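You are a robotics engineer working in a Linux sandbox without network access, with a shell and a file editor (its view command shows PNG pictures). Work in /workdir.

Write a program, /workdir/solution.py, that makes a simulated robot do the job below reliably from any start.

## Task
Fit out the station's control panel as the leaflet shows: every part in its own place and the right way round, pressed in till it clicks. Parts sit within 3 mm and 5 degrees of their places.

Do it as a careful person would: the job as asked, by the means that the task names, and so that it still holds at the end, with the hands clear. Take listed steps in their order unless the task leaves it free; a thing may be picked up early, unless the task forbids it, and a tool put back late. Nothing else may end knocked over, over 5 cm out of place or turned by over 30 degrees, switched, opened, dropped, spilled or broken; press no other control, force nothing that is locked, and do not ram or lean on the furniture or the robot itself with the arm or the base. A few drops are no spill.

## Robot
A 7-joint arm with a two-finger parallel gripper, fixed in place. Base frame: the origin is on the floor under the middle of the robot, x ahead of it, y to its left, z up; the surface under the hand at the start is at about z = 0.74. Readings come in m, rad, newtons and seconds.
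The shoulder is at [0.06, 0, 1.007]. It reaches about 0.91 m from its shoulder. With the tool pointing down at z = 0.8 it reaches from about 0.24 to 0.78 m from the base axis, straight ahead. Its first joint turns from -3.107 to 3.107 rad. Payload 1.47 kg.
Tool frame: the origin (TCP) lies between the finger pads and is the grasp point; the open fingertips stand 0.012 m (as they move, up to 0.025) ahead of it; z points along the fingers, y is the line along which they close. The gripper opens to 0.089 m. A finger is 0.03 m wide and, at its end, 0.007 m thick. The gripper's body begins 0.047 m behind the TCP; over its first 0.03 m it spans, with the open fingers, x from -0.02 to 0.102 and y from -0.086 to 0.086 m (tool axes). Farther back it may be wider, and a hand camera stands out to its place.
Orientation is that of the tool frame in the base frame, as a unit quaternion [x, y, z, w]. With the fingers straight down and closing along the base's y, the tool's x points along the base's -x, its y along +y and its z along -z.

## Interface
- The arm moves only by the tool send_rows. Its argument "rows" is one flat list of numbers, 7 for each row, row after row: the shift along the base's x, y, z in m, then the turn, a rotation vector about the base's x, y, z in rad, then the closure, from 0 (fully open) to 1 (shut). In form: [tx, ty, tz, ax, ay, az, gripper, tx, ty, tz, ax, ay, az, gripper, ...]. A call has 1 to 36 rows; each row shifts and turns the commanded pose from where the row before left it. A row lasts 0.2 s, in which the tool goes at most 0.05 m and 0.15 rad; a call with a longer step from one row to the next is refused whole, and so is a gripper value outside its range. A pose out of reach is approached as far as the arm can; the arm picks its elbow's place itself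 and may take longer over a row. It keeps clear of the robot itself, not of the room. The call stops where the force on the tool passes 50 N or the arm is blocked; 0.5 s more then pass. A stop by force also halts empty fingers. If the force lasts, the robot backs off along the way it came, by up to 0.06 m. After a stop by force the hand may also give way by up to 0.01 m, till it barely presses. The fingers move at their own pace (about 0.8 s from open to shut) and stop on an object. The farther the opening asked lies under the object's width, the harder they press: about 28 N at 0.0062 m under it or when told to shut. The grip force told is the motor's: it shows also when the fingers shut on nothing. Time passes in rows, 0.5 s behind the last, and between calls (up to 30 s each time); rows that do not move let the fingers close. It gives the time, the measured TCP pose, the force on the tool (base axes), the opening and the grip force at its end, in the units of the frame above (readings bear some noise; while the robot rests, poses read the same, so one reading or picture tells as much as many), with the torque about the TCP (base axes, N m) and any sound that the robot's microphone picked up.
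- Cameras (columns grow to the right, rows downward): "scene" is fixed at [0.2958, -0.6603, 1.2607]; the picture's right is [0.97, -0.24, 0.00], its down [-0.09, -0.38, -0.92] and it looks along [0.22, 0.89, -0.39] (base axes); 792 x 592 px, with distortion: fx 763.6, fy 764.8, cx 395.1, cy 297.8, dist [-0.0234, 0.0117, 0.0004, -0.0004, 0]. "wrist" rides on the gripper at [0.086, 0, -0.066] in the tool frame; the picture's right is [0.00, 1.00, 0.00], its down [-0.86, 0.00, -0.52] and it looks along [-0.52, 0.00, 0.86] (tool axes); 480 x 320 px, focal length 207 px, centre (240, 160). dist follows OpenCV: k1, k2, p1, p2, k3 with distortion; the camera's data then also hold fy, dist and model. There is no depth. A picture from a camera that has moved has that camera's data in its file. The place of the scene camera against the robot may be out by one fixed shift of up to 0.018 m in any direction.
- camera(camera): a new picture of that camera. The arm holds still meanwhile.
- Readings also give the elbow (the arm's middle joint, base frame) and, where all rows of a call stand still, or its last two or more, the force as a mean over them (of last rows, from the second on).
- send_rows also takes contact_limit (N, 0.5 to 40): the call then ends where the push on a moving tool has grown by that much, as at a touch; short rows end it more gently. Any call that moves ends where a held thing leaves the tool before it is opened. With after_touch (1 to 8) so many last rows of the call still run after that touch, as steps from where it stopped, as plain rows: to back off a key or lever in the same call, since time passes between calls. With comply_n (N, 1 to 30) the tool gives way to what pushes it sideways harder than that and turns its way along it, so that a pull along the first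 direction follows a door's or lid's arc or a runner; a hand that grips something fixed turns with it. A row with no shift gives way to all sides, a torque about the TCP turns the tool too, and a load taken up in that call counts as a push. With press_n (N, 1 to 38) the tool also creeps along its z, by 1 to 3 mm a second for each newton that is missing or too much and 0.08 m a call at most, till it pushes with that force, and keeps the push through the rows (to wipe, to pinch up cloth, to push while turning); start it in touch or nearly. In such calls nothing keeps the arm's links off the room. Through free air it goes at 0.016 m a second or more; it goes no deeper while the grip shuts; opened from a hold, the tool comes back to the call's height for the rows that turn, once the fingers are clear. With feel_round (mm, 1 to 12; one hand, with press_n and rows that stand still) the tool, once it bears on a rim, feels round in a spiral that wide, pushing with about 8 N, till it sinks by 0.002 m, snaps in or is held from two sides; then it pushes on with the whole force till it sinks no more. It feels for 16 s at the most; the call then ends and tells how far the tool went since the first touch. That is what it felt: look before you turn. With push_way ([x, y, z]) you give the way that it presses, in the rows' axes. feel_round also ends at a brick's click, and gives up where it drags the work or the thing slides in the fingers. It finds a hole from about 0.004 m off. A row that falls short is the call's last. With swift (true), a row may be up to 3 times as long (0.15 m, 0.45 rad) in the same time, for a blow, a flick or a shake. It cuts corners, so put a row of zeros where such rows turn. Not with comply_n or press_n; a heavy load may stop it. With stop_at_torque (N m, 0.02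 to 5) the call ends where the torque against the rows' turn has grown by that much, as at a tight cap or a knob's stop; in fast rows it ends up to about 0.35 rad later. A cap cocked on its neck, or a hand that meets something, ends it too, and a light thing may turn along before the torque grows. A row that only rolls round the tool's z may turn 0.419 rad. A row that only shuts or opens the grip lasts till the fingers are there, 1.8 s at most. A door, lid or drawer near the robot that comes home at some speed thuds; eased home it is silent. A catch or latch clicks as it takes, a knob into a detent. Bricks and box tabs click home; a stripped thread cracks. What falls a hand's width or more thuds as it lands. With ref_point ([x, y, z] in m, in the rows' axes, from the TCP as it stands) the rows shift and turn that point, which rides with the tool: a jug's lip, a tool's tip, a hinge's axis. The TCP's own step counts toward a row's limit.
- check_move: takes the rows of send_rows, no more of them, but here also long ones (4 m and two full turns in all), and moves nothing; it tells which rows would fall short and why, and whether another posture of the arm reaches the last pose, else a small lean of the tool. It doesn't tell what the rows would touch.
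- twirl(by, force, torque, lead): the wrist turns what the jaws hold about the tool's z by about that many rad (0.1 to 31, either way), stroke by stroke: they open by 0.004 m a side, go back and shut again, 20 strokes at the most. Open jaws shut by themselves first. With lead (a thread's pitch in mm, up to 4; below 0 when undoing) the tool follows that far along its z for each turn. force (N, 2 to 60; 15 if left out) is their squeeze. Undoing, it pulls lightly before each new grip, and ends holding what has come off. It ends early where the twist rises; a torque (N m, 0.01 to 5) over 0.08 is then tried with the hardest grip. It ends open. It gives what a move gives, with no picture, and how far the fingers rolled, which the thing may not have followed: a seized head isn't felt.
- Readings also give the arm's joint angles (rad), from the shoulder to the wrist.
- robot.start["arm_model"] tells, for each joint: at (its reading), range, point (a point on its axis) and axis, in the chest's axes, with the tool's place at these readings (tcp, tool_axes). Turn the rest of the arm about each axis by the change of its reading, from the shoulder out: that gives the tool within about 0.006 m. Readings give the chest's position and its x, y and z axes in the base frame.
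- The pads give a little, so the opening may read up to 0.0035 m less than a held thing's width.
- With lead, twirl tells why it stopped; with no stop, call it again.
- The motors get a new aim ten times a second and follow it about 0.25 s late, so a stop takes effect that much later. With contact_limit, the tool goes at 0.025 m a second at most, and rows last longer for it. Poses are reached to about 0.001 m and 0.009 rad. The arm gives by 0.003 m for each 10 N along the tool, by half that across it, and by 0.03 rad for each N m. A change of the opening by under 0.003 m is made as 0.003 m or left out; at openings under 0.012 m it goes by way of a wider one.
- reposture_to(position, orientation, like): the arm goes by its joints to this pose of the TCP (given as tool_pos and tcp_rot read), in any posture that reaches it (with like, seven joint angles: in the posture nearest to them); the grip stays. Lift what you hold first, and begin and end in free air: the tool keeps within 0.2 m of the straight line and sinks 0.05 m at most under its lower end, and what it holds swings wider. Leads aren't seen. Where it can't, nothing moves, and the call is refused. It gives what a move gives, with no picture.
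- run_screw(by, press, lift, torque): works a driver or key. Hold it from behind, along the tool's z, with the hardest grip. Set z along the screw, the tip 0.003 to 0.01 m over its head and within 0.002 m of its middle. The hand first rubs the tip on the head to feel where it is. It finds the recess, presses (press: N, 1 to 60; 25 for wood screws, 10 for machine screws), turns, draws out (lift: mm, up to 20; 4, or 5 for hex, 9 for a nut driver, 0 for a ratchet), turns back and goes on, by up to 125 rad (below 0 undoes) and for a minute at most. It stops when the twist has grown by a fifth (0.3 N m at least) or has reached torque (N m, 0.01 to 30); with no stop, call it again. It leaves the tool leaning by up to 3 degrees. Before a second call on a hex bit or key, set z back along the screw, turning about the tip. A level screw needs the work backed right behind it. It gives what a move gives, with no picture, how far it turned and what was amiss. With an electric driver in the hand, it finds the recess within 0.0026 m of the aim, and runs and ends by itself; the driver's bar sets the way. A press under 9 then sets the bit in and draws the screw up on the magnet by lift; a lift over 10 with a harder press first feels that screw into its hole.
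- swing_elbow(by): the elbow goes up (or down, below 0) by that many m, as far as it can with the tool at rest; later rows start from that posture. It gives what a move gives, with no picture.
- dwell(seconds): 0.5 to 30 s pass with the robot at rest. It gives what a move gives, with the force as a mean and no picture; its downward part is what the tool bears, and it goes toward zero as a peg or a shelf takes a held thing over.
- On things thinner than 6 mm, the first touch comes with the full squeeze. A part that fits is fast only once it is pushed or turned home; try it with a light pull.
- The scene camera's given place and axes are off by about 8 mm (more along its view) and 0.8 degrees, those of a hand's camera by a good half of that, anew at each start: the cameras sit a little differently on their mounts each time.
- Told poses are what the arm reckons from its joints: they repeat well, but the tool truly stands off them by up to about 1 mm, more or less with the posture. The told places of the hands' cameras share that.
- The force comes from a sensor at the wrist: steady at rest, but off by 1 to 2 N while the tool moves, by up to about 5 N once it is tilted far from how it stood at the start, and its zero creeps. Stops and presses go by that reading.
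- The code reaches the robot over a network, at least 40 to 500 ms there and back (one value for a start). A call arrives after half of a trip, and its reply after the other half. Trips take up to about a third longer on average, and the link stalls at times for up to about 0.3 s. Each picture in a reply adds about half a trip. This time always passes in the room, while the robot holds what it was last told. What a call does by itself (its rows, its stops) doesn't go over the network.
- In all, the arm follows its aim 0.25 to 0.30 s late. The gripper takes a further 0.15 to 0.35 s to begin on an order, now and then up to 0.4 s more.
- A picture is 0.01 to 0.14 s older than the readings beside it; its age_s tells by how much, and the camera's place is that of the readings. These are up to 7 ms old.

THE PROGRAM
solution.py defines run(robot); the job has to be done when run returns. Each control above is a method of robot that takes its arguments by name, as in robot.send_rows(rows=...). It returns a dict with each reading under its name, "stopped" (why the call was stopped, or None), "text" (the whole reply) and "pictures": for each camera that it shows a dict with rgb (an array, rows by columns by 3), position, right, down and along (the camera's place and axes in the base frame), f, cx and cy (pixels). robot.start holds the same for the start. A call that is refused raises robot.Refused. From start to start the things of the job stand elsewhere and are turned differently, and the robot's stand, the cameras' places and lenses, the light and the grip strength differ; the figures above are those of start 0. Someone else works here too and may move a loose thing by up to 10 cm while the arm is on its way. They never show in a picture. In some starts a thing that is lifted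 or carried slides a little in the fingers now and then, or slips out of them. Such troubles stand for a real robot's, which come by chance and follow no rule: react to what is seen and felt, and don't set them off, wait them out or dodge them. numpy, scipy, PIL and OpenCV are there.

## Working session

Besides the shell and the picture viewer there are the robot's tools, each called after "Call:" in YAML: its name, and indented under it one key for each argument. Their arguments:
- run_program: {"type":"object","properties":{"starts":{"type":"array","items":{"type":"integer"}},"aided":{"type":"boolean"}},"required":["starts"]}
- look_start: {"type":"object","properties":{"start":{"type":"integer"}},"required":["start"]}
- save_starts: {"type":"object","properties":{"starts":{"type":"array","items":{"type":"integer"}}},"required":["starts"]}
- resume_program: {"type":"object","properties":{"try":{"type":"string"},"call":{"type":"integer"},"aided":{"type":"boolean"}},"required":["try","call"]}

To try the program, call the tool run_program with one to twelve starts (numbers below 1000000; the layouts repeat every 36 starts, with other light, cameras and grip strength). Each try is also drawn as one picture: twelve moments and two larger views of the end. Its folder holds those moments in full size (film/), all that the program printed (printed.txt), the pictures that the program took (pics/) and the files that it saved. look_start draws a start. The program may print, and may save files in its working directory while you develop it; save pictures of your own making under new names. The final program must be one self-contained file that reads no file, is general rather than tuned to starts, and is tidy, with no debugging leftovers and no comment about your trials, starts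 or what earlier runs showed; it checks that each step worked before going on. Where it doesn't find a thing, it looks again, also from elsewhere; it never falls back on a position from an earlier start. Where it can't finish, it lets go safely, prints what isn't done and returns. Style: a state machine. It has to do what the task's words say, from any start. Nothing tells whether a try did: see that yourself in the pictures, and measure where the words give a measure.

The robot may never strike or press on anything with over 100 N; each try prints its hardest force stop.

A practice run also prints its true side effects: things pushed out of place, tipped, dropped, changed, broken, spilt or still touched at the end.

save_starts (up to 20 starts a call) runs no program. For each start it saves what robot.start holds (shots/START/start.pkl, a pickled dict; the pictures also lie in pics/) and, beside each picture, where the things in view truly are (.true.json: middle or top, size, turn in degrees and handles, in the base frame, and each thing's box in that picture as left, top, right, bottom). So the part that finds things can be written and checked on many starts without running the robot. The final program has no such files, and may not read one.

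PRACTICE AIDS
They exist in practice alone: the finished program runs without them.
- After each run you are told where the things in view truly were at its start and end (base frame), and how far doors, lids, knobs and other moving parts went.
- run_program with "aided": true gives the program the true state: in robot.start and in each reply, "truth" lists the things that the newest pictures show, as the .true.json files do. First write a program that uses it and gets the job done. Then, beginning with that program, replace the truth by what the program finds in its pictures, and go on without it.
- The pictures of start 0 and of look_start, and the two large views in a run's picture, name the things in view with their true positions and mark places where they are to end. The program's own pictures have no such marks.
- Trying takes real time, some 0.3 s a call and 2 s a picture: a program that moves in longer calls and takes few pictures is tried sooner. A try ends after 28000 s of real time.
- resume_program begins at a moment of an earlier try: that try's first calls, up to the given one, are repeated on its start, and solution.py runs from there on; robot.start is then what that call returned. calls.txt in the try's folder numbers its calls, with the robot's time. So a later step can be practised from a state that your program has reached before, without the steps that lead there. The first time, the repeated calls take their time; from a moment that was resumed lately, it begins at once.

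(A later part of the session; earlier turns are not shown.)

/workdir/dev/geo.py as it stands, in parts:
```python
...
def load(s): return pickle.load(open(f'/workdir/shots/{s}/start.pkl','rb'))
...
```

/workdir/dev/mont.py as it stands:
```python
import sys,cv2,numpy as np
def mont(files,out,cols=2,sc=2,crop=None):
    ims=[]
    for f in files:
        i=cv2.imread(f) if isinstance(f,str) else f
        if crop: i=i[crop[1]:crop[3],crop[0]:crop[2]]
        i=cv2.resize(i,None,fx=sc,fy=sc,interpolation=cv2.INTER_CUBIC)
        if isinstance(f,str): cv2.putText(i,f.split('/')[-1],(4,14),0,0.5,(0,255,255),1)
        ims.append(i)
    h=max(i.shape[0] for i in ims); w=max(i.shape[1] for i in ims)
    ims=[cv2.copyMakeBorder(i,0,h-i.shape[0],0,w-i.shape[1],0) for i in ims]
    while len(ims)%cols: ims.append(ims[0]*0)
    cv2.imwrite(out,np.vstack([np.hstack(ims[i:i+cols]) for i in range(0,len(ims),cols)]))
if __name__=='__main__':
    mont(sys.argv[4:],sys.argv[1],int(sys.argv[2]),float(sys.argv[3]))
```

```bash
cd /workdir; ls; ls src dev runs; wc -l src/* dev/*.py; cat src/a_head.py src/b_shapes.py
```

```text
dev
pics
runs
shots
solution.py
src
start0
tools_a.py
v
dev:
dv.py
e1.py
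e2.py
e3.py
e4.py
e5.py
geo.py
kin.py
mont.py
t1.py
xlib.py

runs:
002_start1
004_start0
005_start0
006_start0
007_start0
008_start0

src:
a_head.py
b_shapes.py
c_vision.py
   66 src/a_head.py
  165 src/b_shapes.py
  184 src/c_vision.py
   55 dev/dv.py
   19 dev/e1.py
   19 dev/e2.py
   14 dev/e3.py
   21 dev/e4.py
   26 dev/e5.py
    9 dev/geo.py
   36 dev/kin.py
   15 dev/mont.py
   12 dev/t1.py
   42 dev/xlib.py
  683 total
"""Fit out the control panel as its leaflet shows.

A state machine finds the panel and the loose parts with the wrist camera, by fitting box
models to its pictures.  Part by part, in the leaflet's order, it stands the part up on a
free spot of the bench, takes it from above, measures how it sits in the fingers, plugs it
in and presses it home.  Lengths are in metres, except in the shapes, which are in mm.
"""
import itertools

import cv2
import numpy as np
from scipy import ndimage
from scipy.spatial.transform import Rotation

MM = 0.001
BENCH_Z = 0.74
EX, EY, UP = np.eye(3)


# ---------------------------------------------------------------- poses

def unit(v):
    return v / (np.linalg.norm(v, axis=-1, keepdims=True) + 1e-12)


def turn(rotvec):
    return cv2.Rodrigues(np.asarray(rotvec, float))[0]


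def turn_of(R):
    return Rotation.from_matrix(R).as_rotvec()


def pose(R=None, p=(0, 0, 0)):
    T = np.eye(4)
    if R is not None:
        T[:3, :3] = R
    T[:3, 3] = p
    return T


def inverse(T):
    return pose(T[:3, :3].T, -T[:3, :3].T @ T[:3, 3])


def carry(T, points):
    return points @ T[:3, :3].T + T[:3, 3]


def shifted(T, by):
    return pose(T[:3, :3], T[:3, 3] + by)


def heading(v):
    return float(np.arctan2(v[1], v[0]))


def wrap(angle):
    return (angle + np.pi) % (2 * np.pi) - np.pi


def gap_between(A, B):
    """Distance and angle between two poses."""
    cos = (np.sum(A[:3, :3] * B[:3, :3]) - 1) / 2
    return np.linalg.norm(A[:3, 3] - B[:3, 3]), np.arccos(np.clip(cos, -1, 1))


# ---------------------------------------------------------------- shapes

COLOURS = {
    'bench': (122, 140, 155), 'black': (18, 18, 20), 'coal': (30, 32, 36), 'grey': (125, 125, 125),
    'white': (205, 203, 195), 'green': (20, 130, 55), 'red': (175, 25, 20), 'blue': (20, 85, 175),
    'orange': (205, 115, 25), 'amber': (210, 100, 20), 'purple': (95, 35, 135), 'yellow': (205, 170, 15),
    'steel': (150, 150, 150), 'plate': (175, 175, 175), 'duct': (145, 143, 143), 'rail': (150, 140, 125),
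    'rack': (42, 55, 62), 'gold': (200, 155, 60), 'socket': (28, 58, 150), 'beige': (130, 125, 105),
    'paper': (200, 197, 185), 'vent': (25, 25, 25), 'print': (120, 120, 120),
}
COLOUR_NAMES = list(COLOURS)
PALETTE = np.array(list(COLOURS.values()), np.float32)
FILM = 0.06


def box(x, y, z, colour, bevel=0.0):
    """One box from three ranges; a single number is a width about zero."""
    ranges = [sorted(r) if np.ndim(r) else (-r / 2, r / 2) for r in (x, y, z)]
    return [(*np.transpose(ranges), colour, bevel)]


def about(middle, width):
    return middle - width / 2, middle + width / 2


def walls(x, y, outer, inner, z, colour):
    """The four walls of a pocket centred on x, y."""
    out = []
    for s in (-1, 1):
        out += box((x + s * inner[0] / 2, x + s * outer[0] / 2), about(y, outer[1]), z, colour)
        out += box(about(x, inner[0]), (y + s * inner[1] / 2, y + s * outer[1] / 2), z, colour)
    return out


class Shape:
    """A rigid thing made of coloured boxes, with points spread along its edges."""

    def __init__(self, boxes, spacing=1.5):
        self.lo = np.array([b[0] for b in boxes]) * MM
        self.hi = np.array([b[1] for b in boxes]) * MM
        self.colour = np.array([COLOUR_NAMES.index(b[2]) for b in boxes])
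        self.bounds = np.array([self.lo.min(0), self.hi.max(0)])
        self.middle = self.bounds.mean(0)
        self.size = self.bounds[1] - self.bounds[0]
        points, axes, owners, sides = [], [], [], []
        for i, (lo, hi) in enumerate(zip(self.lo, self.hi)):
            size, inset = hi - lo, boxes[i][3] * MM
            for axis, s1, s2 in itertools.product(range(3), (-1, 1), (-1, 1)):
                side = np.roll([0, s1, s2], axis)
                if size[axis] < 1.5 * MM or np.any((size < 0.2 * MM) & (side < 0)):
                    continue
                n = max(1, int(size[axis] / (spacing * MM)) - 1)
                along = (np.arange(n) - (n - 1) / 2) * spacing * MM
                points.append((lo + hi) / 2 + side * (size / 2 - inset) + np.outer(along, np.eye(3)[axis]))
                axes += [axis] * n
                owners += [i] * n
                sides += [side] * n
        self.edge_point = np.vstack(points)
        self.edge_axis, self.edge_owner, self.edge_side = np.array(axes), np.array(owners), np.array(sides)

    def cast(self, origin, rays):
        """For each ray: where along it the shape is first met (inf for never), which box, which axis."""
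        step = (1 / np.where(np.abs(rays) < 1e-9, 1e-9, rays)).astype(np.float32)
        lo, hi = (self.lo - origin).astype(np.float32), (self.hi - origin).astype(np.float32)
        enter, leave = 0, np.inf
        for k in range(3):
            a, b = np.outer(step[:, k], lo[:, k]), np.outer(step[:, k], hi[:, k])
            enter, leave = np.maximum(enter, np.minimum(a, b)), np.minimum(leave, np.maximum(a, b))
        enter[enter >= leave] = np.inf
        first = enter.argmin(1)
        axis = np.minimum(lo[first] * step, hi[first] * step).argmax(1)
        return enter[np.arange(len(rays)), first], first, axis


def module_shape(width, top, colour, crown):
    out = box(width, 50, (8, top), colour, 0.25) + box(width - 5, 45, (0, 8), 'black')
    out += box(width - 3, (-24, -17), (top, top + FILM), 'black' if colour == 'white' else 'white')
    for z in np.arange(16, top - 6, 5):
        out += box(width - 8, (25, 25 + FILM), about(z, 1.6), 'vent')
    if crown == 'socket':
        out += walls(0, 5, (17.6, 35.6), (12.8, 30.8), (top, top + 6), 'black')
    elif crown == 'slot':
        out += walls(0, 5, (31, 10), (25, 4), (top, top + 11), 'steel')
    return Shape(out)


def terminal_shape(colour):
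    out = box(16, 34, (6, 24), colour, 0.2) + box(12, 30, (0, 6), colour)
    for y in np.arange(-12.5, 13, 5):
        out += box(about(4, 3.4), about(y, 3.4), (24, 24 + FILM), 'black')
        out += box(about(-3.6, 3.2), about(y, 3.2), (24, 24.3), 'steel')
    return Shape(out, 1.2)


RELAY_PINS = ((-7.5, -9), (7.5, -9), (-5, 9), (5, 9))


def relay_shape():
    out = box(22, 28, (11, 43), 'orange', 0.35) + box(22, 28, (7, 11), 'black')
    out += box(10, (-12, -5), (43, 44), 'blue')
    for x, y in RELAY_PINS:
        out += box(about(x, 2.2), about(y, 2.2), (0, 7), 'steel')
    return Shape(out, 1.2)


def fuse_shape(colour):
    return Shape(box(15, 30, (7, 25), colour, 0.3) + box(11, 26, (0, 7), 'black'), 1.2)


def card_shape():
    return Shape(box(24, 2.8, (0, 32), 'yellow'), 1.2)


def holder_shape():
    return Shape(box(54, 20, (0, 4), 'black') + walls(0, 0, (31, 10), (25, 4), (4, 12), 'black'))


BAYS = ((-81, 42), (-37, 42), (-1, 28), (29, 28), (59, 28), (87, 24))
RELAY_X = (-122, -80, -38, 4)
FUSE_X = (56, 90, 124)
RACK_Y, RAIL_Y = 38, -60
BAY_FLOOR, RELAY_TOP, FUSE_FLOOR = 20, 32, 25


def panel_shape():
    out = box(310, 210, (4, 7), 'plate') + box(268, (86, 102), (7, 24), 'duct')
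    out += box(288, about(RACK_Y, 35), (7, 12), 'rail') + box(288, about(RAIL_Y, 35), (7, 12), 'rail')
    left, right, top = -104, 101, BAY_FLOOR + 8
    out += box((left, right), about(RACK_Y, 56), (12, BAY_FLOOR), 'rack')
    for s in (-1, 1):
        out += box((left, right), (RACK_Y + s * 22.9, RACK_Y + s * 25.5), (BAY_FLOOR, top), 'rack')
    ends = [left] + [x + s * (w - 4.2) / 2 for x, w in BAYS for s in (-1, 1)] + [right]
    for a, b in zip(ends[::2], ends[1::2]):
        out += box((a, b), about(RACK_Y, 45.8), (BAY_FLOOR, top), 'rack')
    for x, _ in BAYS:
        out += box(about(x, 6), about(RACK_Y, 30), (BAY_FLOOR, BAY_FLOOR + FILM), 'gold')
    for x in (-112, 109):
        out += box(about(x, 9), about(RACK_Y, 42), (12, 30), 'duct')
    for x in RELAY_X:
        out += box(about(x, 28), about(RAIL_Y, 60), (7, 22), 'socket')
        out += box(about(x, 28), about(RAIL_Y, 32), (22, RELAY_TOP), 'socket')
        for u, v in RELAY_PINS:
            out += box(about(x + u, 4), about(RAIL_Y + v, 4), (RELAY_TOP, RELAY_TOP + FILM), 'black')
    for x in FUSE_X:
        out += box(about(x, 18), about(RAIL_Y, 56), (7, FUSE_FLOOR), 'beige')
        out += walls(x, RAIL_Y, (17, 32), (12, 27), (FUSE_FLOOR, FUSE_FLOOR + 7), 'beige')
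    return Shape(out, 2.0)


def fingertip_reach(opening):
    """How far the fingertips stand ahead of the TCP at this opening."""
    return np.sqrt(0.055 ** 2 - (opening / 2 - 0.009) ** 2) - 0.030


def hand_shape(opening):
    """The fingers as the wrist camera sees them, a little too large, in the tool frame."""
    w, t = opening / MM / 2, fingertip_reach(opening) / MM
    out = []
    for s in (-1, 1):
        for x, y, z in ((32, (0, 8.5), (40, -1)), (20, (6, 14.5), (42, 3)), (32, (0, 21), (56, 36)),
                        (30, (10, 34), (75, 47)), (24, (20, 52), (90, 58)), (30, (-20, 10), (75, 50))):
            out += box(x, (s * (w + y[0]), s * (w + y[1])), (t - z[0], t - z[1]), 'black')
    return Shape(out, 50)
```

```bash
cd /workdir; cat src/c_vision.py; cat dev/dv.py dev/kin.py dev/xlib.py
```

```text
# ---------------------------------------------------------------- pictures and edge fitting

class View:
    """A wrist picture.  Its camera is the told one, put right by the mount's measured error."""

    def __init__(self, picture, tool, opening, mount):
        axes = np.array([picture['right'], picture['down'], picture['along']], float).T
        self.told = pose(Rotation.from_matrix(axes).as_matrix(), picture['position'])
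        self.f, self.centre = picture['f'], np.array([picture['cx'], picture['cy']]) - 0.5
        self.raw = np.asarray(picture['rgb'], np.float32)
        self.image = self.raw
        self.height, self.width = self.raw.shape[:2]
        self.tool, self.opening, self.mount = tool, opening, mount
        self.hand = (hand_shape(opening), tool)

    @property
    def camera(self):
        return self.told @ self.mount

    def project(self, points):
        """Pixels and depths of points in the base frame."""
        local = carry(inverse(self.camera), points)
        depth = np.maximum(local[..., 2], 1e-3)
        return local[..., :2] / depth[..., None] * self.f + self.centre, local[..., 2]

    def rays(self, pixels):
        flat = (np.asarray(pixels, float) - self.centre) / self.f
        return np.concatenate([flat, np.ones_like(flat[..., :1])], -1) @ self.camera[:3, :3].T

    def onto(self, pixels, z):
        """Where the pixels' rays meet the level plane at height z."""
        rays, eye = self.rays(pixels), self.camera[:3, 3]
        return eye + rays * (z - eye[2]) / np.minimum(rays[..., 2:], -1e-3)

    def shows(self, pixels, border=2):
        return np.all((pixels >= border) & (pixels < np.array([self.width, self.height]) - 1 - border), -1)

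    def hidden(self, points, blockers):
        """Which points lie behind the fingers or one of the blockers (shape, pose)."""
        eye = self.camera[:3, 3]
        out = np.zeros(len(points), bool)
        rays = unit(points - eye)
        for shape, T in [self.hand] + list(blockers):
            offset = carry(T, shape.middle) - eye
            reach = max(offset @ offset - shape.size @ shape.size / 4, 0)
            near = np.flatnonzero(rays @ offset >= np.sqrt(reach)) if reach else np.arange(len(points))
            if len(near):
                back = inverse(T)
                out[near] |= shape.cast(carry(back, eye), (points[near] - eye) @ T[:3, :3])[0] < 0.995
        return out


def sample(image, pixels):
    """Bilinear values of an image at an array of pixels with two leading dimensions."""
    pixels = np.asarray(pixels, np.float32)
    return cv2.remap(image, pixels, None, cv2.INTER_LINEAR, borderMode=cv2.BORDER_REPLICATE)


class Outline:
    """The edges of a shape that a view should show, and the colour step expected across each."""

    def __init__(self, view, shape, T, blockers=(), on_bench=True):
        eye = carry(inverse(T), view.camera[:3, 3])
        rays = shape.edge_point - eye
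        pixels, depth = view.project(carry(T, shape.edge_point))
        facing = (rays * shape.edge_side < 0).any(1)
        index = np.flatnonzero(view.shows(pixels, 4) & (depth > 0.02) & facing)
        rays, depth = rays[index], depth[index]
        across = unit(np.cross(np.eye(3)[shape.edge_axis[index]], rays))
        offset = across * (0.8 * depth / view.f)[:, None]
        hits = [shape.cast(eye, rays + s * offset) for s in (-1, 1)]
        own = [(box_ == shape.edge_owner[index]) & (np.abs(t - 1) * depth < 4 * MM) for t, box_, _ in hits]
        covered = [(t - 1) * depth < -4 * MM for t, _, _ in hits]
        colours = [np.where(np.isfinite(t), shape.colour[box_], 0) for t, box_, _ in hits]
        backdrop = ~np.isfinite(hits[0][0]) | ~np.isfinite(hits[1][0])
        alike = (colours[0] == colours[1]) & (hits[0][2] == hits[1][2])
        keep = (own[0] | own[1]) & ~covered[0] & ~covered[1] & ~alike
        for s in (-2.5, 2.5):
            keep[keep] &= ~view.hidden(carry(T, (eye + rays + s * offset)[keep]), blockers)
        step = (PALETTE[colours[1]] - PALETTE[colours[0]])[keep]
        signed = np.linalg.norm(step, axis=1) > 55
        if not on_bench:
            signed &= ~backdrop[keep]
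        self.view, self.index = view, index[keep]
        self.points, self.across = shape.edge_point[self.index], across[keep]
        self.along = np.eye(3)[shape.edge_axis[self.index]]
        self.step, self.signed = unit(step), signed
        self.weight = np.where((colours[0] == colours[1])[keep], 0.4, 1.0)

    def search(self, T, reach):
        """Look across each edge for the picture's own edge, up to reach pixels away."""
        view, world = self.view, carry(T, self.points)
        pixels = view.project(world)[0]
        tangent = unit(view.project(world + self.along @ T[:3, :3].T * MM)[0] - pixels)
        normal = tangent[:, ::-1] * (1, -1)
        outward = view.project(world + self.across @ T[:3, :3].T * MM)[0] - pixels
        normal *= np.sign(np.sum(normal * outward, 1))[:, None]
        s = np.arange(-np.ceil(reach) - 1.5, np.ceil(reach) + 1.6, 0.5)
        line = pixels[:, None] + normal[:, None] * s[:, None]
        profile = sum(sample(view.image, line + k * tangent[:, None]) for k in (-1, 0, 1)) / 3
        slope = profile[:, 3:] - profile[:, :-3]
        s = s[3:] - 0.75
        size = np.linalg.norm(slope, axis=2)
        power = np.where(self.signed[:, None], np.einsum('nsc,nc->ns', slope, self.step), size)
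        mid = power[:, 1:-1]
        peak = (mid >= power[:, :-2]) & (mid > power[:, 2:]) & (mid > 0)
        merit = np.sqrt(np.maximum(mid, 0)) * peak * np.exp(-0.5 * (s[1:-1] / (0.7 * reach)) ** 2)
        best, rows = merit.argmax(1) + 1, np.arange(len(pixels))
        a, b, c = (power[rows, best + k] for k in (-1, 0, 1))
        shift = s[best] + 0.5 * np.clip(0.5 * (a - c) / np.minimum(a - 2 * b + c, -1e-6), -0.5, 0.5)
        self.normal, self.found = normal, pixels + normal * shift[:, None]
        self.trust = np.clip((b - 4) / 16, 0, 1) * (merit.max(1) > 0) * self.weight

    def errors(self, T):
        """Pixel errors, the points in the base frame, and each error's gradient by its point."""
        view, world = self.view, carry(T, self.points)
        pixels, depth = view.project(world)
        flat = (pixels - view.centre) / view.f
        local = np.c_[self.normal, -np.sum(self.normal * flat, 1)] * (view.f / depth)[:, None]
        return np.sum((pixels - self.found) * self.normal, 1), world, local @ view.camera[:3, :3].T


def robust(errors, scale):
    return np.maximum(1 - (errors / scale) ** 2, 0) ** 2


def nudged(T, step, pivot):
    R = turn(step[3:])
    return pose(R @ T[:3, :3], R @ (T[:3, 3] - pivot) + pivot + step[:3])


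def fit_edges(views, shape, T, slack, reaches=(5, 3, 2, 1.5), blockers=(), on_bench=True, axes=None):
    """Refine a pose.  slack: how far it may move (3 shifts, 3 turns) along axes (the base's).

    Returns the pose and the share of the expected edges that the pictures bear out.
    """
    basis = np.kron(np.eye(2), np.eye(3) if axes is None else axes)
    prior = basis @ np.diag(1 / np.square(slack)) @ basis.T
    moved, share = np.zeros(6), 0.0
    for reach in reaches:
        outlines = [o for o in (Outline(v, shape, T, blockers, on_bench) for v in views) if len(o.points) > 5]
        if not outlines:
            return T, 0.0
        for outline in outlines:
            outline.search(T, reach)
        trust = np.concatenate([o.trust for o in outlines])
        for _ in range(3):
            errors, world, gradient = (np.concatenate(a) for a in zip(*(o.errors(T) for o in outlines)))
            pivot = carry(T, shape.middle)
            J = np.c_[gradient, np.cross(world - pivot, gradient)]
            w = trust * robust(errors, 1.2 * reach)
            step = -np.linalg.solve(J.T @ (J * w[:, None]) + prior, J.T @ (w * errors) + prior @ moved)
            T, moved = nudged(T, step, pivot), moved + step
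        share = np.sum(trust * robust(errors, 2.0)) / sum(o.weight.sum() for o in outlines)
    return T, float(share)


def fit_mount(views, shape, T, mount, reaches, blockers=()):
    """Refine a level thing's pose together with the camera mount's error, which is changed in place."""
    prior = np.diag(1 / np.square([0.05, 0.05, 0.01, 1e-7, 1e-7, 0.2, 0.01, 0.01, 0.01, 0.02, 0.02, 0.02]))
    share = 0.0
    for reach in reaches:
        outlines = [o for o in (Outline(v, shape, T, blockers) for v in views) if len(o.points) > 5]
        for outline in outlines:
            outline.search(T, reach)
        for _ in range(3):
            H, g, good = prior.copy(), np.zeros(12), 0.0
            for outline in outlines:
                errors, world, gradient = outline.errors(T)
                camera = outline.view.camera
                local, local_gradient = carry(inverse(camera), world), gradient @ camera[:3, :3]
                J = np.c_[gradient, np.cross(world - T[:3, 3], gradient),
                          -local_gradient, -np.cross(local, local_gradient)]
                w = outline.trust * robust(errors, 1.2 * reach)
                H += J.T @ (J * w[:, None])
                g += J.T @ (w * errors)
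                good += np.sum(outline.trust * robust(errors, 2.0))
            step = -np.linalg.solve(H, g)
            T = nudged(T, step[:6], T[:3, 3])
            mount[:] = mount @ pose(turn(step[9:]), step[6:9])
        share = good / max(sum(o.weight.sum() for o in outlines), 1)
    return T, float(share)

import sys,pickle,json,time,glob,os
sys.path.insert(0,'/workdir/dev')
from mont import mont
for _f in sorted(glob.glob('/workdir/src/*.py')): exec(compile(open(_f).read(),_f,'exec'))
np.set_printoptions(suppress=True,precision=4,linewidth=170)
def mkview(r,mount,cam='wrist'):
    st=r.get('state',r); p=r['pictures'][cam]
    if cam=='scene':
        p=dict(p); K=np.array([[p['f'],0,p['cx']],[0,p['fy'],p['cy']],[0,0,1]]); K2=K.copy(); K2[1,1]=p['f']
        p['rgb']=cv2.undistort(p['rgb'],K,np.array(p['dist']),None,K2)
    return View(p,pose(Rotation.from_quat(st['tcp_rot']).as_matrix(),st['tool_pos']),st['gripper_width'],mount)
def draw(v,items,sc=3,crop=None,found=False,gamma=0.75,blockers=()):
    im=cv2.resize((255*(np.clip(v.raw,0,255)/255)**gamma).astype(np.uint8)[...,::-1],None,fx=sc,fy=sc,interpolation=cv2.INTER_CUBIC); im=np.ascontiguousarray(im); P=[]
    for sh,T in items:
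        o=Outline(v,sh,T,blockers)
        if not len(o.points): continue
        px=v.project(carry(T,o.points))[0]; P.append(px)
        o.search(T,2); e=o.errors(T)[0]
        for q,ee,tr in zip(px,e,o.trust):
            cv2.circle(im,tuple(int(round(a)) for a in (q+.5)*sc-.5),1 if sc>2 else 0,(0,255,0) if abs(ee)<0.7 and tr>0.1 else (255,0,255),-1)
    if crop and P:
        c=(np.vstack(P).min(0)+np.vstack(P).max(0))/2*sc; im=cv2.getRectSubPix(im,(crop,crop),(float(round(c[0]))+.5,float(round(c[1]))+.5))
    return im
def fit_dims(groups,shape,iters=(3,2,2,1.5,1.5),free_mount=None,on_bench=True):
    """groups: list of [views,T]; frees all box faces; returns lo,hi offsets"""
    B=len(shape.lo); N=6*B+6*len(groups)+6
    tot=np.zeros(6*B)
    for reach in iters:
        H=np.zeros((N,N)); g=np.zeros(N)
        for gi,(views,T) in enumerate(groups):
            for v in views:
                o=Outline(v,shape,T,(),on_bench)
                if len(o.points)<5: continue
                o.search(T,reach); e,w_,gr=o.errors(T); w=o.trust*robust(e,1.2*reach)
                J=np.zeros((len(e),N)); gl=gr@T[:3,:3]; side=shape.edge_side[o.index]; ow=shape.edge_owner[o.index]
                for k in range(3):
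                    m=np.flatnonzero(side[:,k]!=0); J[m,ow[m]*6+k+3*(side[m,k]>0)]=gl[m,k]
                J[:,6*B+6*gi:6*B+6*gi+6]=np.c_[gr,np.cross(w_-T[:3,3],gr)]
                if free_mount is not None:
                    lo=carry(inverse(v.camera),w_); lg=gr@v.camera[:3,:3]; J[:,-6:]=np.c_[-lg,-np.cross(lo,lg)]
                H+=J.T@(J*w[:,None]); g+=J.T@(w*e)
        info=np.diag(H)[:6*B].copy()
        pr=np.r_[np.full(6*B,1/0.002**2),np.full(N-6*B,1/0.05**2)]
        if free_mount is not None:
            for gi in range(len(groups)): pr[6*B+6*gi+2:6*B+6*gi+5]=1e14
        g[:6*B]+=pr[:6*B]*tot
        s=-np.linalg.solve(H+np.diag(pr),g); tot+=s[:6*B]; d=s[:6*B].reshape(B,2,3)
        thin=(shape.hi-shape.lo)<0.2*MM; d[:,0][thin]=d[:,1][thin]
        shape.lo+=d[:,0]; shape.hi+=d[:,1]
        sd=shape.edge_side; shape.edge_point+=np.where(sd<0,d[shape.edge_owner,0],0)+np.where(sd>0,d[shape.edge_owner,1],0)
        for gi,gp in enumerate(groups): gp[1]=nudged(gp[1],s[6*B+6*gi:6*B+6*gi+6],gp[1][:3,3])
        if free_mount is not None: free_mount[:]=free_mount@pose(turn(s[-3:]),s[-6:-3])
    sg=(1/np.sqrt(info+1)).reshape(B,2,3)
    for b in range(B):
        print(b,COLOUR_NAMES[shape.colour[b]],' | '.join(' '.join(f'{a[b,k]*1000:7.2f}'+('?' if sg[b,j,k]>0.0004 else ' ') for j,a in enumerate((shape.lo,shape.hi))) for k in range(3)))
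class Arm:
    def __init__(s,start):
        m=start['arm_model']
        s.q0=np.array(m['at']); s.lim=np.array(m['range']); s.ax=np.array(m['axis']); s.ax/=np.linalg.norm(s.ax,axis=1)[:,None]
        C=np.array(start['chest axes']).T; c=np.array(start['chest position'])
        s.ax=s.ax@C.T; s.pt=np.array(m['point'])@C.T+c; s.tcp=C@np.array(m['tcp'])+c
        s.R0=Rot.from_matrix(C@np.array(m['tool_axes']).T).as_matrix()
        s.K=[np.array([[0,-a[2],a[1]],[a[2],0,-a[0]],[-a[1],a[0],0]]) for a in s.ax]; s.K2=[k@k for k in s.K]
    def fk(s,q):
        R=np.eye(3); t=np.zeros(3); P=np.empty((7,3)); A=np.empty((7,3)); d=q-s.q0
        for i in range(7):
            P[i]=R@s.pt[i]+t; A[i]=R@s.ax[i]
            R=R@(np.eye(3)+np.sin(d[i])*s.K[i]+(1-np.cos(d[i]))*s.K2[i]); t=P[i]-R@s.pt[i]
        return R@s.tcp+t,R@s.R0,P,A
    def ik(s,p,R,q,it=60,margin=0.12):
        q=np.array(q,float); lo=s.lim[:,0]+margin; hi=s.lim[:,1]-margin
        for k in range(it):
            pp,RR,P,A=s.fk(q)
            e=np.r_[p-pp,0.3*cv2.Rodrigues(R@RR.T)[0].ravel()]
            J=np.vstack([np.cross(A,pp-P).T,0.3*A.T])
            Ji=J.T@np.linalg.inv(J@J.T+1e-4*np.eye(6))
            g=np.zeros(7); g[2]=-0.5*q[2]
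            dq=Ji@e+(g-Ji@(J@g) if k<it-15 else 0)
            m=np.abs(dq).max()
            q=np.clip(q+dq*min(1,0.4/max(m,1e-9)),lo,hi)
            if m<2e-4: break
        pp,RR,P,A=s.fk(q)
        return q,np.linalg.norm(p-pp)+0.3*np.linalg.norm(cv2.Rodrigues(R@RR.T)[0])
    def solve(s,p,R):
        w=p-0.25*R[:,2]; a=np.arctan2(w[1],w[0]-0.06); best=None
        for q5,q6 in ((0,1.3),(1.5,0.8),(-1.5,0.8),(0,-0.5)):
            for q7 in (0,2,-2):
                q,e=s.ik(p,R,[a,0.2,0,1.5,q5,q6,q7])
                c=1000*e+abs(q[2])+0.3*abs(q[4])+0.1*abs(q[6])
                if best is None or c<best[0]: best=(c,q,e)
        return best[1],best[2]
import numpy as np, pickle, time, cv2
from scipy.spatial.transform import Rotation as Rot
CAMP=np.array([0.086,0,-0.066]); CAMR=np.array([[0,1,0],[-0.8556,0,-0.5176],[-0.5176,0,0.8556]]).T
class X:
    def __init__(s,robot):
        s.r=robot; s.last=robot.start; s.g=0.0; s.log=[]
    @property
    def p(s): return np.array(s.last['tool_pos'])
    @property
    def R(s): return Rot.from_quat(s.last['tcp_rot']).as_matrix()
    def rows(s,rows,**k):
        t=time.time()
        s.last=s.r.send_rows(rows=[float(v) for r in rows for v in r],**k)
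        print('rows',len(rows),'t',round(time.time()-t,2),'clock',s.last['clock'],s.last['tool_pos'],s.last['wrist_force'],s.last['gripper_width'],s.last['stopped'],list(s.last.get('pictures',{})),s.last['joint angles'])
        return s.last
    def goto(s,p,R=None,step=0.045,**k):
        R=s.R if R is None else R
        d=np.array(p)-s.p; w=Rot.from_matrix(R@s.R.T).as_rotvec()
        n=int(max(1,np.ceil(np.linalg.norm(d)/step),np.ceil(np.linalg.norm(w)/0.14)))
        while n>0:
            m=min(n,36); r=s.rows([list(d/n)+list(w/n)+[s.g]]*m,**k); d=d*(n-m)/n; w=w*(n-m)/n; n-=m
        return r
    def look(s,target,along,down,dist):
        along=np.array(along,float); along/=np.linalg.norm(along); down=np.array(down,float); down-=along*(down@along); down/=np.linalg.norm(down)
        C=np.array([np.cross(down,along),down,along]).T
        R=C@CAMR.T; R=Rot.from_matrix(R).as_matrix()
        return np.array(target)-along*dist-R@CAMP,R
    def snap(s,tag,cam='wrist'):
        t=time.time(); r=s.r.camera(camera=cam); print('snap',tag,round(time.time()-t,2))
        r['state']={k:v for k,v in s.last.items() if k not in ('pictures',)}; s.log.append((tag,r)); return r
    def save(s,name='log.pkl'): pickle.dump(s.log,open(name,'wb'))
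    def jump(s,p,R):
        q,e=s.arm.solve(np.array(p),R); t=time.time()
        if e>1e-3: print('NO IK',p,e); return None
        try: s.last=s.r.reposture_to(position=[float(v) for v in p],orientation=[float(v) for v in Rot.from_matrix(R).as_quat()],like=[float(v) for v in q])
        except s.r.Refused as ex: print('REFUSED',ex); return None
        print('jump t',round(time.time()-t,2),'clock',s.last['clock'],np.round(s.p-p,4),s.last['stopped'],q.round(2),s.last['joint angles']); return s.last
_out=open('out.txt','w')
import builtins
def print(*a): builtins.print(*a,file=_out,flush=True)
def tip(w): return 0.012+np.sqrt(0.055**2-(0.035465-(0.0888-w)/2)**2)-0.042039
def down(a): return Rot.from_euler('z',a).as_matrix()@np.diag([1.,-1,-1])
```

```bash
cd /workdir; cat dev/e4.py dev/e5.py dev/t1.py dev/mont.py; cat shots/0/pics/*.true.json | head -c 5000; ls shots/0 shots/0/pics
```

```text
def run(robot):
    x=X(robot); x.arm=Arm(robot.start); T=robot.start['truth']; sc=robot.start['pictures']['scene']
    al,rt,dn=[np.array(sc[k]) for k in ('along','right','down')]
    P=np.array(sc['position'])+al*0.2+dn*0.015
    for i in (0,1,3,5,8,12,15):
        t=T[i]; c=np.array(t['centre']); a=np.radians(t['yaw']); az=np.arctan2(c[1],c[0]-0.06)
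        if np.cos(a-az)<0: a+=np.pi
        R=down(a); w=t['size'][1]
        x.g=1-(w+0.016)/0.0888
        z=t['foot_top_z'][1]-0.009+tip(w)
        x.jump([c[0],c[1],0.9],R); x.rows([[0]*6+[x.g]]); x.goto([c[0],c[1],0.82],R); x.snap((t['name'],'above'))
        x.goto([c[0],c[1],z],R,step=0.02); x.g=1; r=x.rows([[0]*6+[1]]); print(r['text'])
        x.goto([c[0],c[1],0.92],R); x.snap((t['name'],'hand'))
        h=0.0245+t['size'][0]/2-0.009
        for k,(zz,xx) in enumerate(((dn,al),(dn,rt),(dn,-al),(dn,-rt),(-al,-dn))):
            Rr=Rot.from_matrix(np.array([xx,np.cross(zz,xx),zz]).T).as_matrix()
            if k==0: x.jump(P-zz*h+al*0.1,Rr)
            x.jump(P-zz*h+al*0.08,Rr); x.goto(P-zz*h,Rr); x.snap((t['name'],k),'scene'); x.goto(P-zz*h+al*0.08,Rr)
        x.jump([c[0],c[1],0.92],R); x.goto([c[0],c[1],z+0.015],R); r=x.goto([c[0],c[1],z-0.003],R,contact_limit=3); print(r['text'])
        x.g=1-(w+0.016)/0.0888; x.rows([[0]*6+[x.g]]); x.goto([c[0],c[1],0.92],R)
    x.save()
def run(robot):
    x=X(robot); x.arm=Arm(robot.start)
    a0=np.radians(45); n=np.array([np.cos(a0),np.sin(a0),0]); ex=np.array([n[1],-n[0],0]); up=np.array([0,0,1.])
    pc=np.array([0.463,0.339,0.0])
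    for yaw in (-2.2,-1.3,0,1.3,2.2):
        for u,v in ((-0.09,-0.045),(0.08,-0.055),(0.07,0.03),(-0.07,0.03)):
            x.jump(pc+ex*u+n*v+up*0.83,down(a0+yaw)); x.snap('panel')
    for yaw in (0,1.5,-1.5):
        for tl in (0.54,-0.35):
            x.jump(pc+up*0.9,down(a0+yaw)@Rot.from_euler('y',tl).as_matrix()); x.snap('panel')
    c=np.array([0.421,0.138,0.81])
    for yaw in (-2.0,-1.0,0,1.0,2.0):
        x.jump(c,down(a0+yaw)); x.snap('card')
    R=down(a0+np.pi/2); x.jump(c+[0,0,0.05],R); x.g=0.85; x.rows([[0]*6+[x.g]]); x.goto(c,R); x.goto([c[0],c[1],0.776-0.01+tip(0.003)],R,step=0.01); x.g=1; print(x.rows([[0]*6+[1]])['text'])
    for k in range(6): x.rows([[0,0,0.003,0,0,0,1]])
    x.goto(c+[0,0,0.1],R); x.snap('cardhand')
    sc=robot.start['pictures']['scene']
    al,rt,dn=[np.array(sc[k]) for k in ('along','right','down')]
    P=np.array(sc['position'])+al*0.2+dn*0.015; h=0.03
    for k,(zz,xx) in enumerate(((dn,al),(dn,rt),(dn,-al),(dn,-rt))):
        Rr=Rot.from_matrix(np.array([xx,np.cross(zz,xx),zz]).T).as_matrix()
        x.jump(P-zz*h+al*0.08,Rr); x.goto(P-zz*h,Rr); x.snap(('card',k),'scene'); x.goto(P-zz*h+al*0.08,Rr)
    x.jump(c+[0,0,0.1],R); 
    for yaw in (-1.5,0,1.5):
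        x.jump(c+[0,0,0.03],down(a0+yaw)); x.snap('holder')
    x.save()
from dv import *
L=pickle.load(open('runs/008_start0/log.pkl','rb')); mount=np.eye(4)
V=[mkview(r,mount) for t,r in L if t=='panel']
sh=panel_shape()
T=pose(turn([0,0,-np.pi/4]),[0.467,0.3255,0.74])
T,s=fit_mount(V,sh,T,mount,(8,6,4,3,2,2)); print(s,T[:3,3],np.degrees(heading(T[:,0])),mount[:3,3],np.degrees(turn_of(mount[:3,:3])))
G=[[V,T]]; fit_dims(G,sh,(4,4,3,3,2,2,1.5,1.5),mount); T=G[0][1]
T,s=fit_mount(V,sh,T,mount,(2,)); print(s,T[:3,3],np.degrees(heading(T[:,0])),mount[:3,3],np.degrees(turn_of(mount[:3,:3])))
for v in V:
    T2,s=fit_edges([v],sh,T,[.01]*3+[.05]*3,(2,1.5)); c=np.linalg.solve(T,np.r_[v.tool[:2,3],0.77,1])[:3]
    print(round(s,2),(1000*(carry(T2,c)-carry(T,c))).round(2),np.degrees(turn_of(T2[:3,:3]@T[:3,:3].T)).round(2))
mont([draw(V[i],[(sh,T)],2) for i in (20,5,13,8)],'v/a.png',2,1)
import sys,cv2,numpy as np
def mont(files,out,cols=2,sc=2,crop=None):
    ims=[]
    for f in files:
        i=cv2.imread(f) if isinstance(f,str) else f
        if crop: i=i[crop[1]:crop[3],crop[0]:crop[2]]
        i=cv2.resize(i,None,fx=sc,fy=sc,interpolation=cv2.INTER_CUBIC)
        if isinstance(f,str): cv2.putText(i,f.split('/')[-1],(4,14),0,0.5,(0,255,255),1)
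        ims.append(i)
    h=max(i.shape[0] for i in ims); w=max(i.shape[1] for i in ims)
    ims=[cv2.copyMakeBorder(i,0,h-i.shape[0],0,w-i.shape[1],0) for i in ims]
    while len(ims)%cols: ims.append(ims[0]*0)
    cv2.imwrite(out,np.vstack([np.hstack(ims[i:i+cols]) for i in range(0,len(ims),cols)]))
if __name__=='__main__':
    mont(sys.argv[4:],sys.argv[1],int(sys.argv[2]),float(sys.argv[3]))
{"time_s": 0.0, "things": [{"name": "power module", "centre": [0.377, 0.52, 0.761], "size": [0.042, 0.05, 0.062], "yaw": 92.0, "tilt": 90, "foot_top_z": [0.74, 0.782], "box": [250, 279, 284, 316]}, {"name": "processor module", "centre": [0.146, 0.579, 0.761], "size": [0.042, 0.05, 0.067], "yaw": 25.0, "tilt": 90, "foot_top_z": [0.74, 0.782], "box": [101, 277, 149, 316]}, {"name": "input module", "centre": [0.307, 0.68, 0.754], "size": [0.028, 0.05, 0.062], "yaw": 144.0, "tilt": 90, "foot_top_z": [0.74, 0.768], "box": [200, 259, 240, 285]}, {"name": "output module", "centre": [0.195, 0.381, 0.754], "size": [0.028, 0.05, 0.062], "yaw": -105.0, "tilt": 90, "foot_top_z": [0.74, 0.768], "box": [126, 332, 173, 366]}, {"name": "analogue module", "centre": [0.297, 0.26, 0.754], "size": [0.028, 0.05, 0.062], "yaw": -47.0, "tilt": 90, "foot_top_z": [0.74, 0.768], "box": [198, 359, 254, 401]}, {"name": "end module", "centre": [0.259, 0.487, 0.752], "size": [0.024, 0.05, 0.036], "yaw": 105.0, "tilt": 90, "foot_top_z": [0.74, 0.764], "box": [177, 305, 214, 330]}, {"name": "orange terminal block", "centre": [0.507, 0.122, 0.748], "size": [0.016, 0.034, 0.024], "yaw": -124.0, "tilt": 90, "foot_top_z": [0.74, 0.756], "box": [389, 403, 420, 428]}, {"name": "green terminal block", "centre": [0.711, -0.037, 0.748], "size": [0.016, 0.034, 0.024], "yaw": 98.0, "tilt": 90, "foot_top_z": [0.74, 0.756],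 "box": [599, 453, 637, 480]}, {"name": "red terminal block", "centre": [0.673, 0.151, 0.748], "size": [0.016, 0.034, 0.024], "yaw": -92.0, "tilt": 90, "foot_top_z": [0.74, 0.756], "box": [504, 379, 534, 398]}, {"name": "blue terminal block", "centre": [0.468, 0.084, 0.748], "size": [0.016, 0.034, 0.024], "yaw": 8.0, "tilt": 90, "foot_top_z": [0.74, 0.756], "box": [365, 424, 393, 452]}, {"name": "memory card", "centre": [0.421, 0.138, 0.76], "size": [0.024, 0.003, 0.032], "yaw": -45.0, "tilt": 0, "foot_top_z": [0.744, 0.776], "box": [323, 396, 341, 419]}, {"name": "plug-in relay", "centre": [0.374, 0.199, 0.751], "size": [0.022, 0.028, 0.044], "yaw": 166.0, "tilt": 90, "foot_top_z": [0.74, 0.762], "box": [270, 384, 306, 410]}, {"name": "plug-in relay", "centre": [0.488, -0.004, 0.751], "size": [0.022, 0.028, 0.044], "yaw": -73.0, "tilt": 90, "foot_top_z": [0.74, 0.762], "box": [398, 456, 437, 498]}, {"name": "plug-in relay", "centre": [0.648, 0.004, 0.751], "size": [0.022, 0.028, 0.044], "yaw": -76.0, "tilt": 90, "foot_top_z": [0.74, 0.762], "box": [529, 432, 570, 471]}, {"name": "plug-in relay", "centre": [0.443, 0.17, 0.751], "size": [0.022, 0.028, 0.044], "yaw": 128.0, "tilt": 90, "foot_top_z": [0.74, 0.762], "box": [327, 385, 364, 417]}, {"name": "purple fuse carrier", "centre": [0.563, 0.166, 0.747], "size": [0.015, 0.03, 0.025], "yaw": -177.0, "tilt": 90, "foot_top_z": [0.74, 0.755], "box": [424, 383, 450, 404]}]}{"time_s": 0.0, "things": [{"name": "power module", "centre": [0.377, 0.52, 0.761], "size": [0.042, 0.05, 0.062], "yaw": 92.0, "tilt": 90, "foot_top_z": [0.74, 0.782], "box": [412, 80, 468, 112]}, {"name": "processor module", "centre": [0.146, 0.579, 0.761], "size": [0.042, 0.05, 0.067], "yaw": 25.0, "tilt": 90, "foot_top_z": [0.74, 0.782]}, {"name": "input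 module", "centre": [0.307, 0.68, 0.754], "size": [0.028, 0.05, 0.062], "yaw": 144.0, "tilt": 90, "foot_top_z": [0.74, 0.768]}, {"name": "output module", "centre": [0.195, 0.381, 0.754], "size": [0.028, 0.05, 0.062], "yaw": -105.0, "tilt": 90, "foot_top_z": [0.74, 0.768]}, {"name": "analogue module", "centre": [0.297, 0.26, 0.754], "size": [0.028, 0.05, 0.062], "yaw": -47.0, "tilt": 90, "foot_top_z": [0.74, 0.768], "box": [286, 26, 332, 73]}, {"name": "end module", "centre": [0.259, 0.487, 0.752], "size": [0.024, 0.05, 0.036], "yaw": 105.0, "tilt": 90, "foot_top_z": [0.74, 0.764], "box": [428, 3, 468, 43]}, {"name": "orange terminal block", "centre": [0.507, 0.122, 0.748], "size": [0.016, 0.034, 0.024], "yaw": -124.0, "tilt": 90, "foot_top_z": [0.74, 0.756], "box": [225, 144, 242, 160]}, {"name": "green terminal block", "centre": [0.711, -0.037, 0.748], "size": [0.016, 0.034, 0.024], "yaw": 98.0, "tilt": 90, "foot_top_z": [0.74, 0.756], "box": [172, 208, 184, 220]}, {"name": "red terminal block", "centre": [0.673, 0.151, 0.748], "size": [0.016, 0.034, 0.024], "yaw": -92.0, "tilt": 90, "foot_top_z": [0.74, 0.756], "box": [240, 198, 249, 211]}, {"name": "blue terminal block", "centre": [0.468, 0.084, 0.748], "size": [0.016, 0.034, 0.024], "yaw": 8.0, "tilt": 90, "foot_top_z": [0.74, 0.756], "box": [206, 129, 224, 143]}, {"name": "memory card", "centre": [0.421, 0.138, 0.76], "size": [0.024, 0.003, 0.032], "yaw": -45.0, "tilt": 0, "foot_top_z": [0.744, 0.776], "box": [234, 112, 244, 125]}, {"name": "plug-in relay", "centre": [0.374, 0.199, 0.751], "size": [0.022, 0.028, 0.044], "yaw": 166.0, "tilt": 90, "foot_top_z": [0.74, 0.762], "box": [261, 80, 281, 106]}, {"name": "plug-in relay", "centre": [0.488, -0.004, 0.751], "size": [0.022, 0.028, 0.044], "yaw": -73.0, "tiltshots/0:
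pics
start.pkl

shots/0/pics:
000_scene.json
000_scene.png
000_scene.true.json
000_wrist.json
000_wrist.png
000_wrist.true.json
```

View /workdir/start0/pics/000_scene.png

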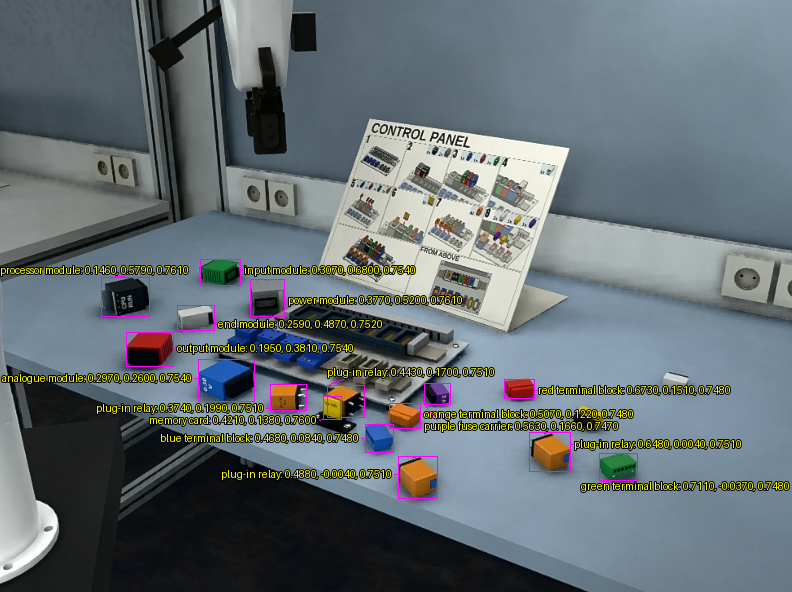

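```bash
cd /workdir; rm -f v/a.png v/b.png; python - <<'E'
import sys; sys.path.insert(0,'dev')
from mont import mont
import pickle,cv2,numpy as np
def im(s):
    d=pickle.load(open(f'shots/{s}/start.pkl','rb')); i=np.ascontiguousarray(d['pictures']['scene']['rgb'][...,::-1]); cv2.putText(i,str(s),(10,40),0,1.4,(0,255,255),3); return i
mont([im(s) for s in range(12,24)],'v/a.png',4,0.62)
mont([im(s) for s in range(24,36)],'v/b.png',4,0.62)
E
```

```text
(no output)
```

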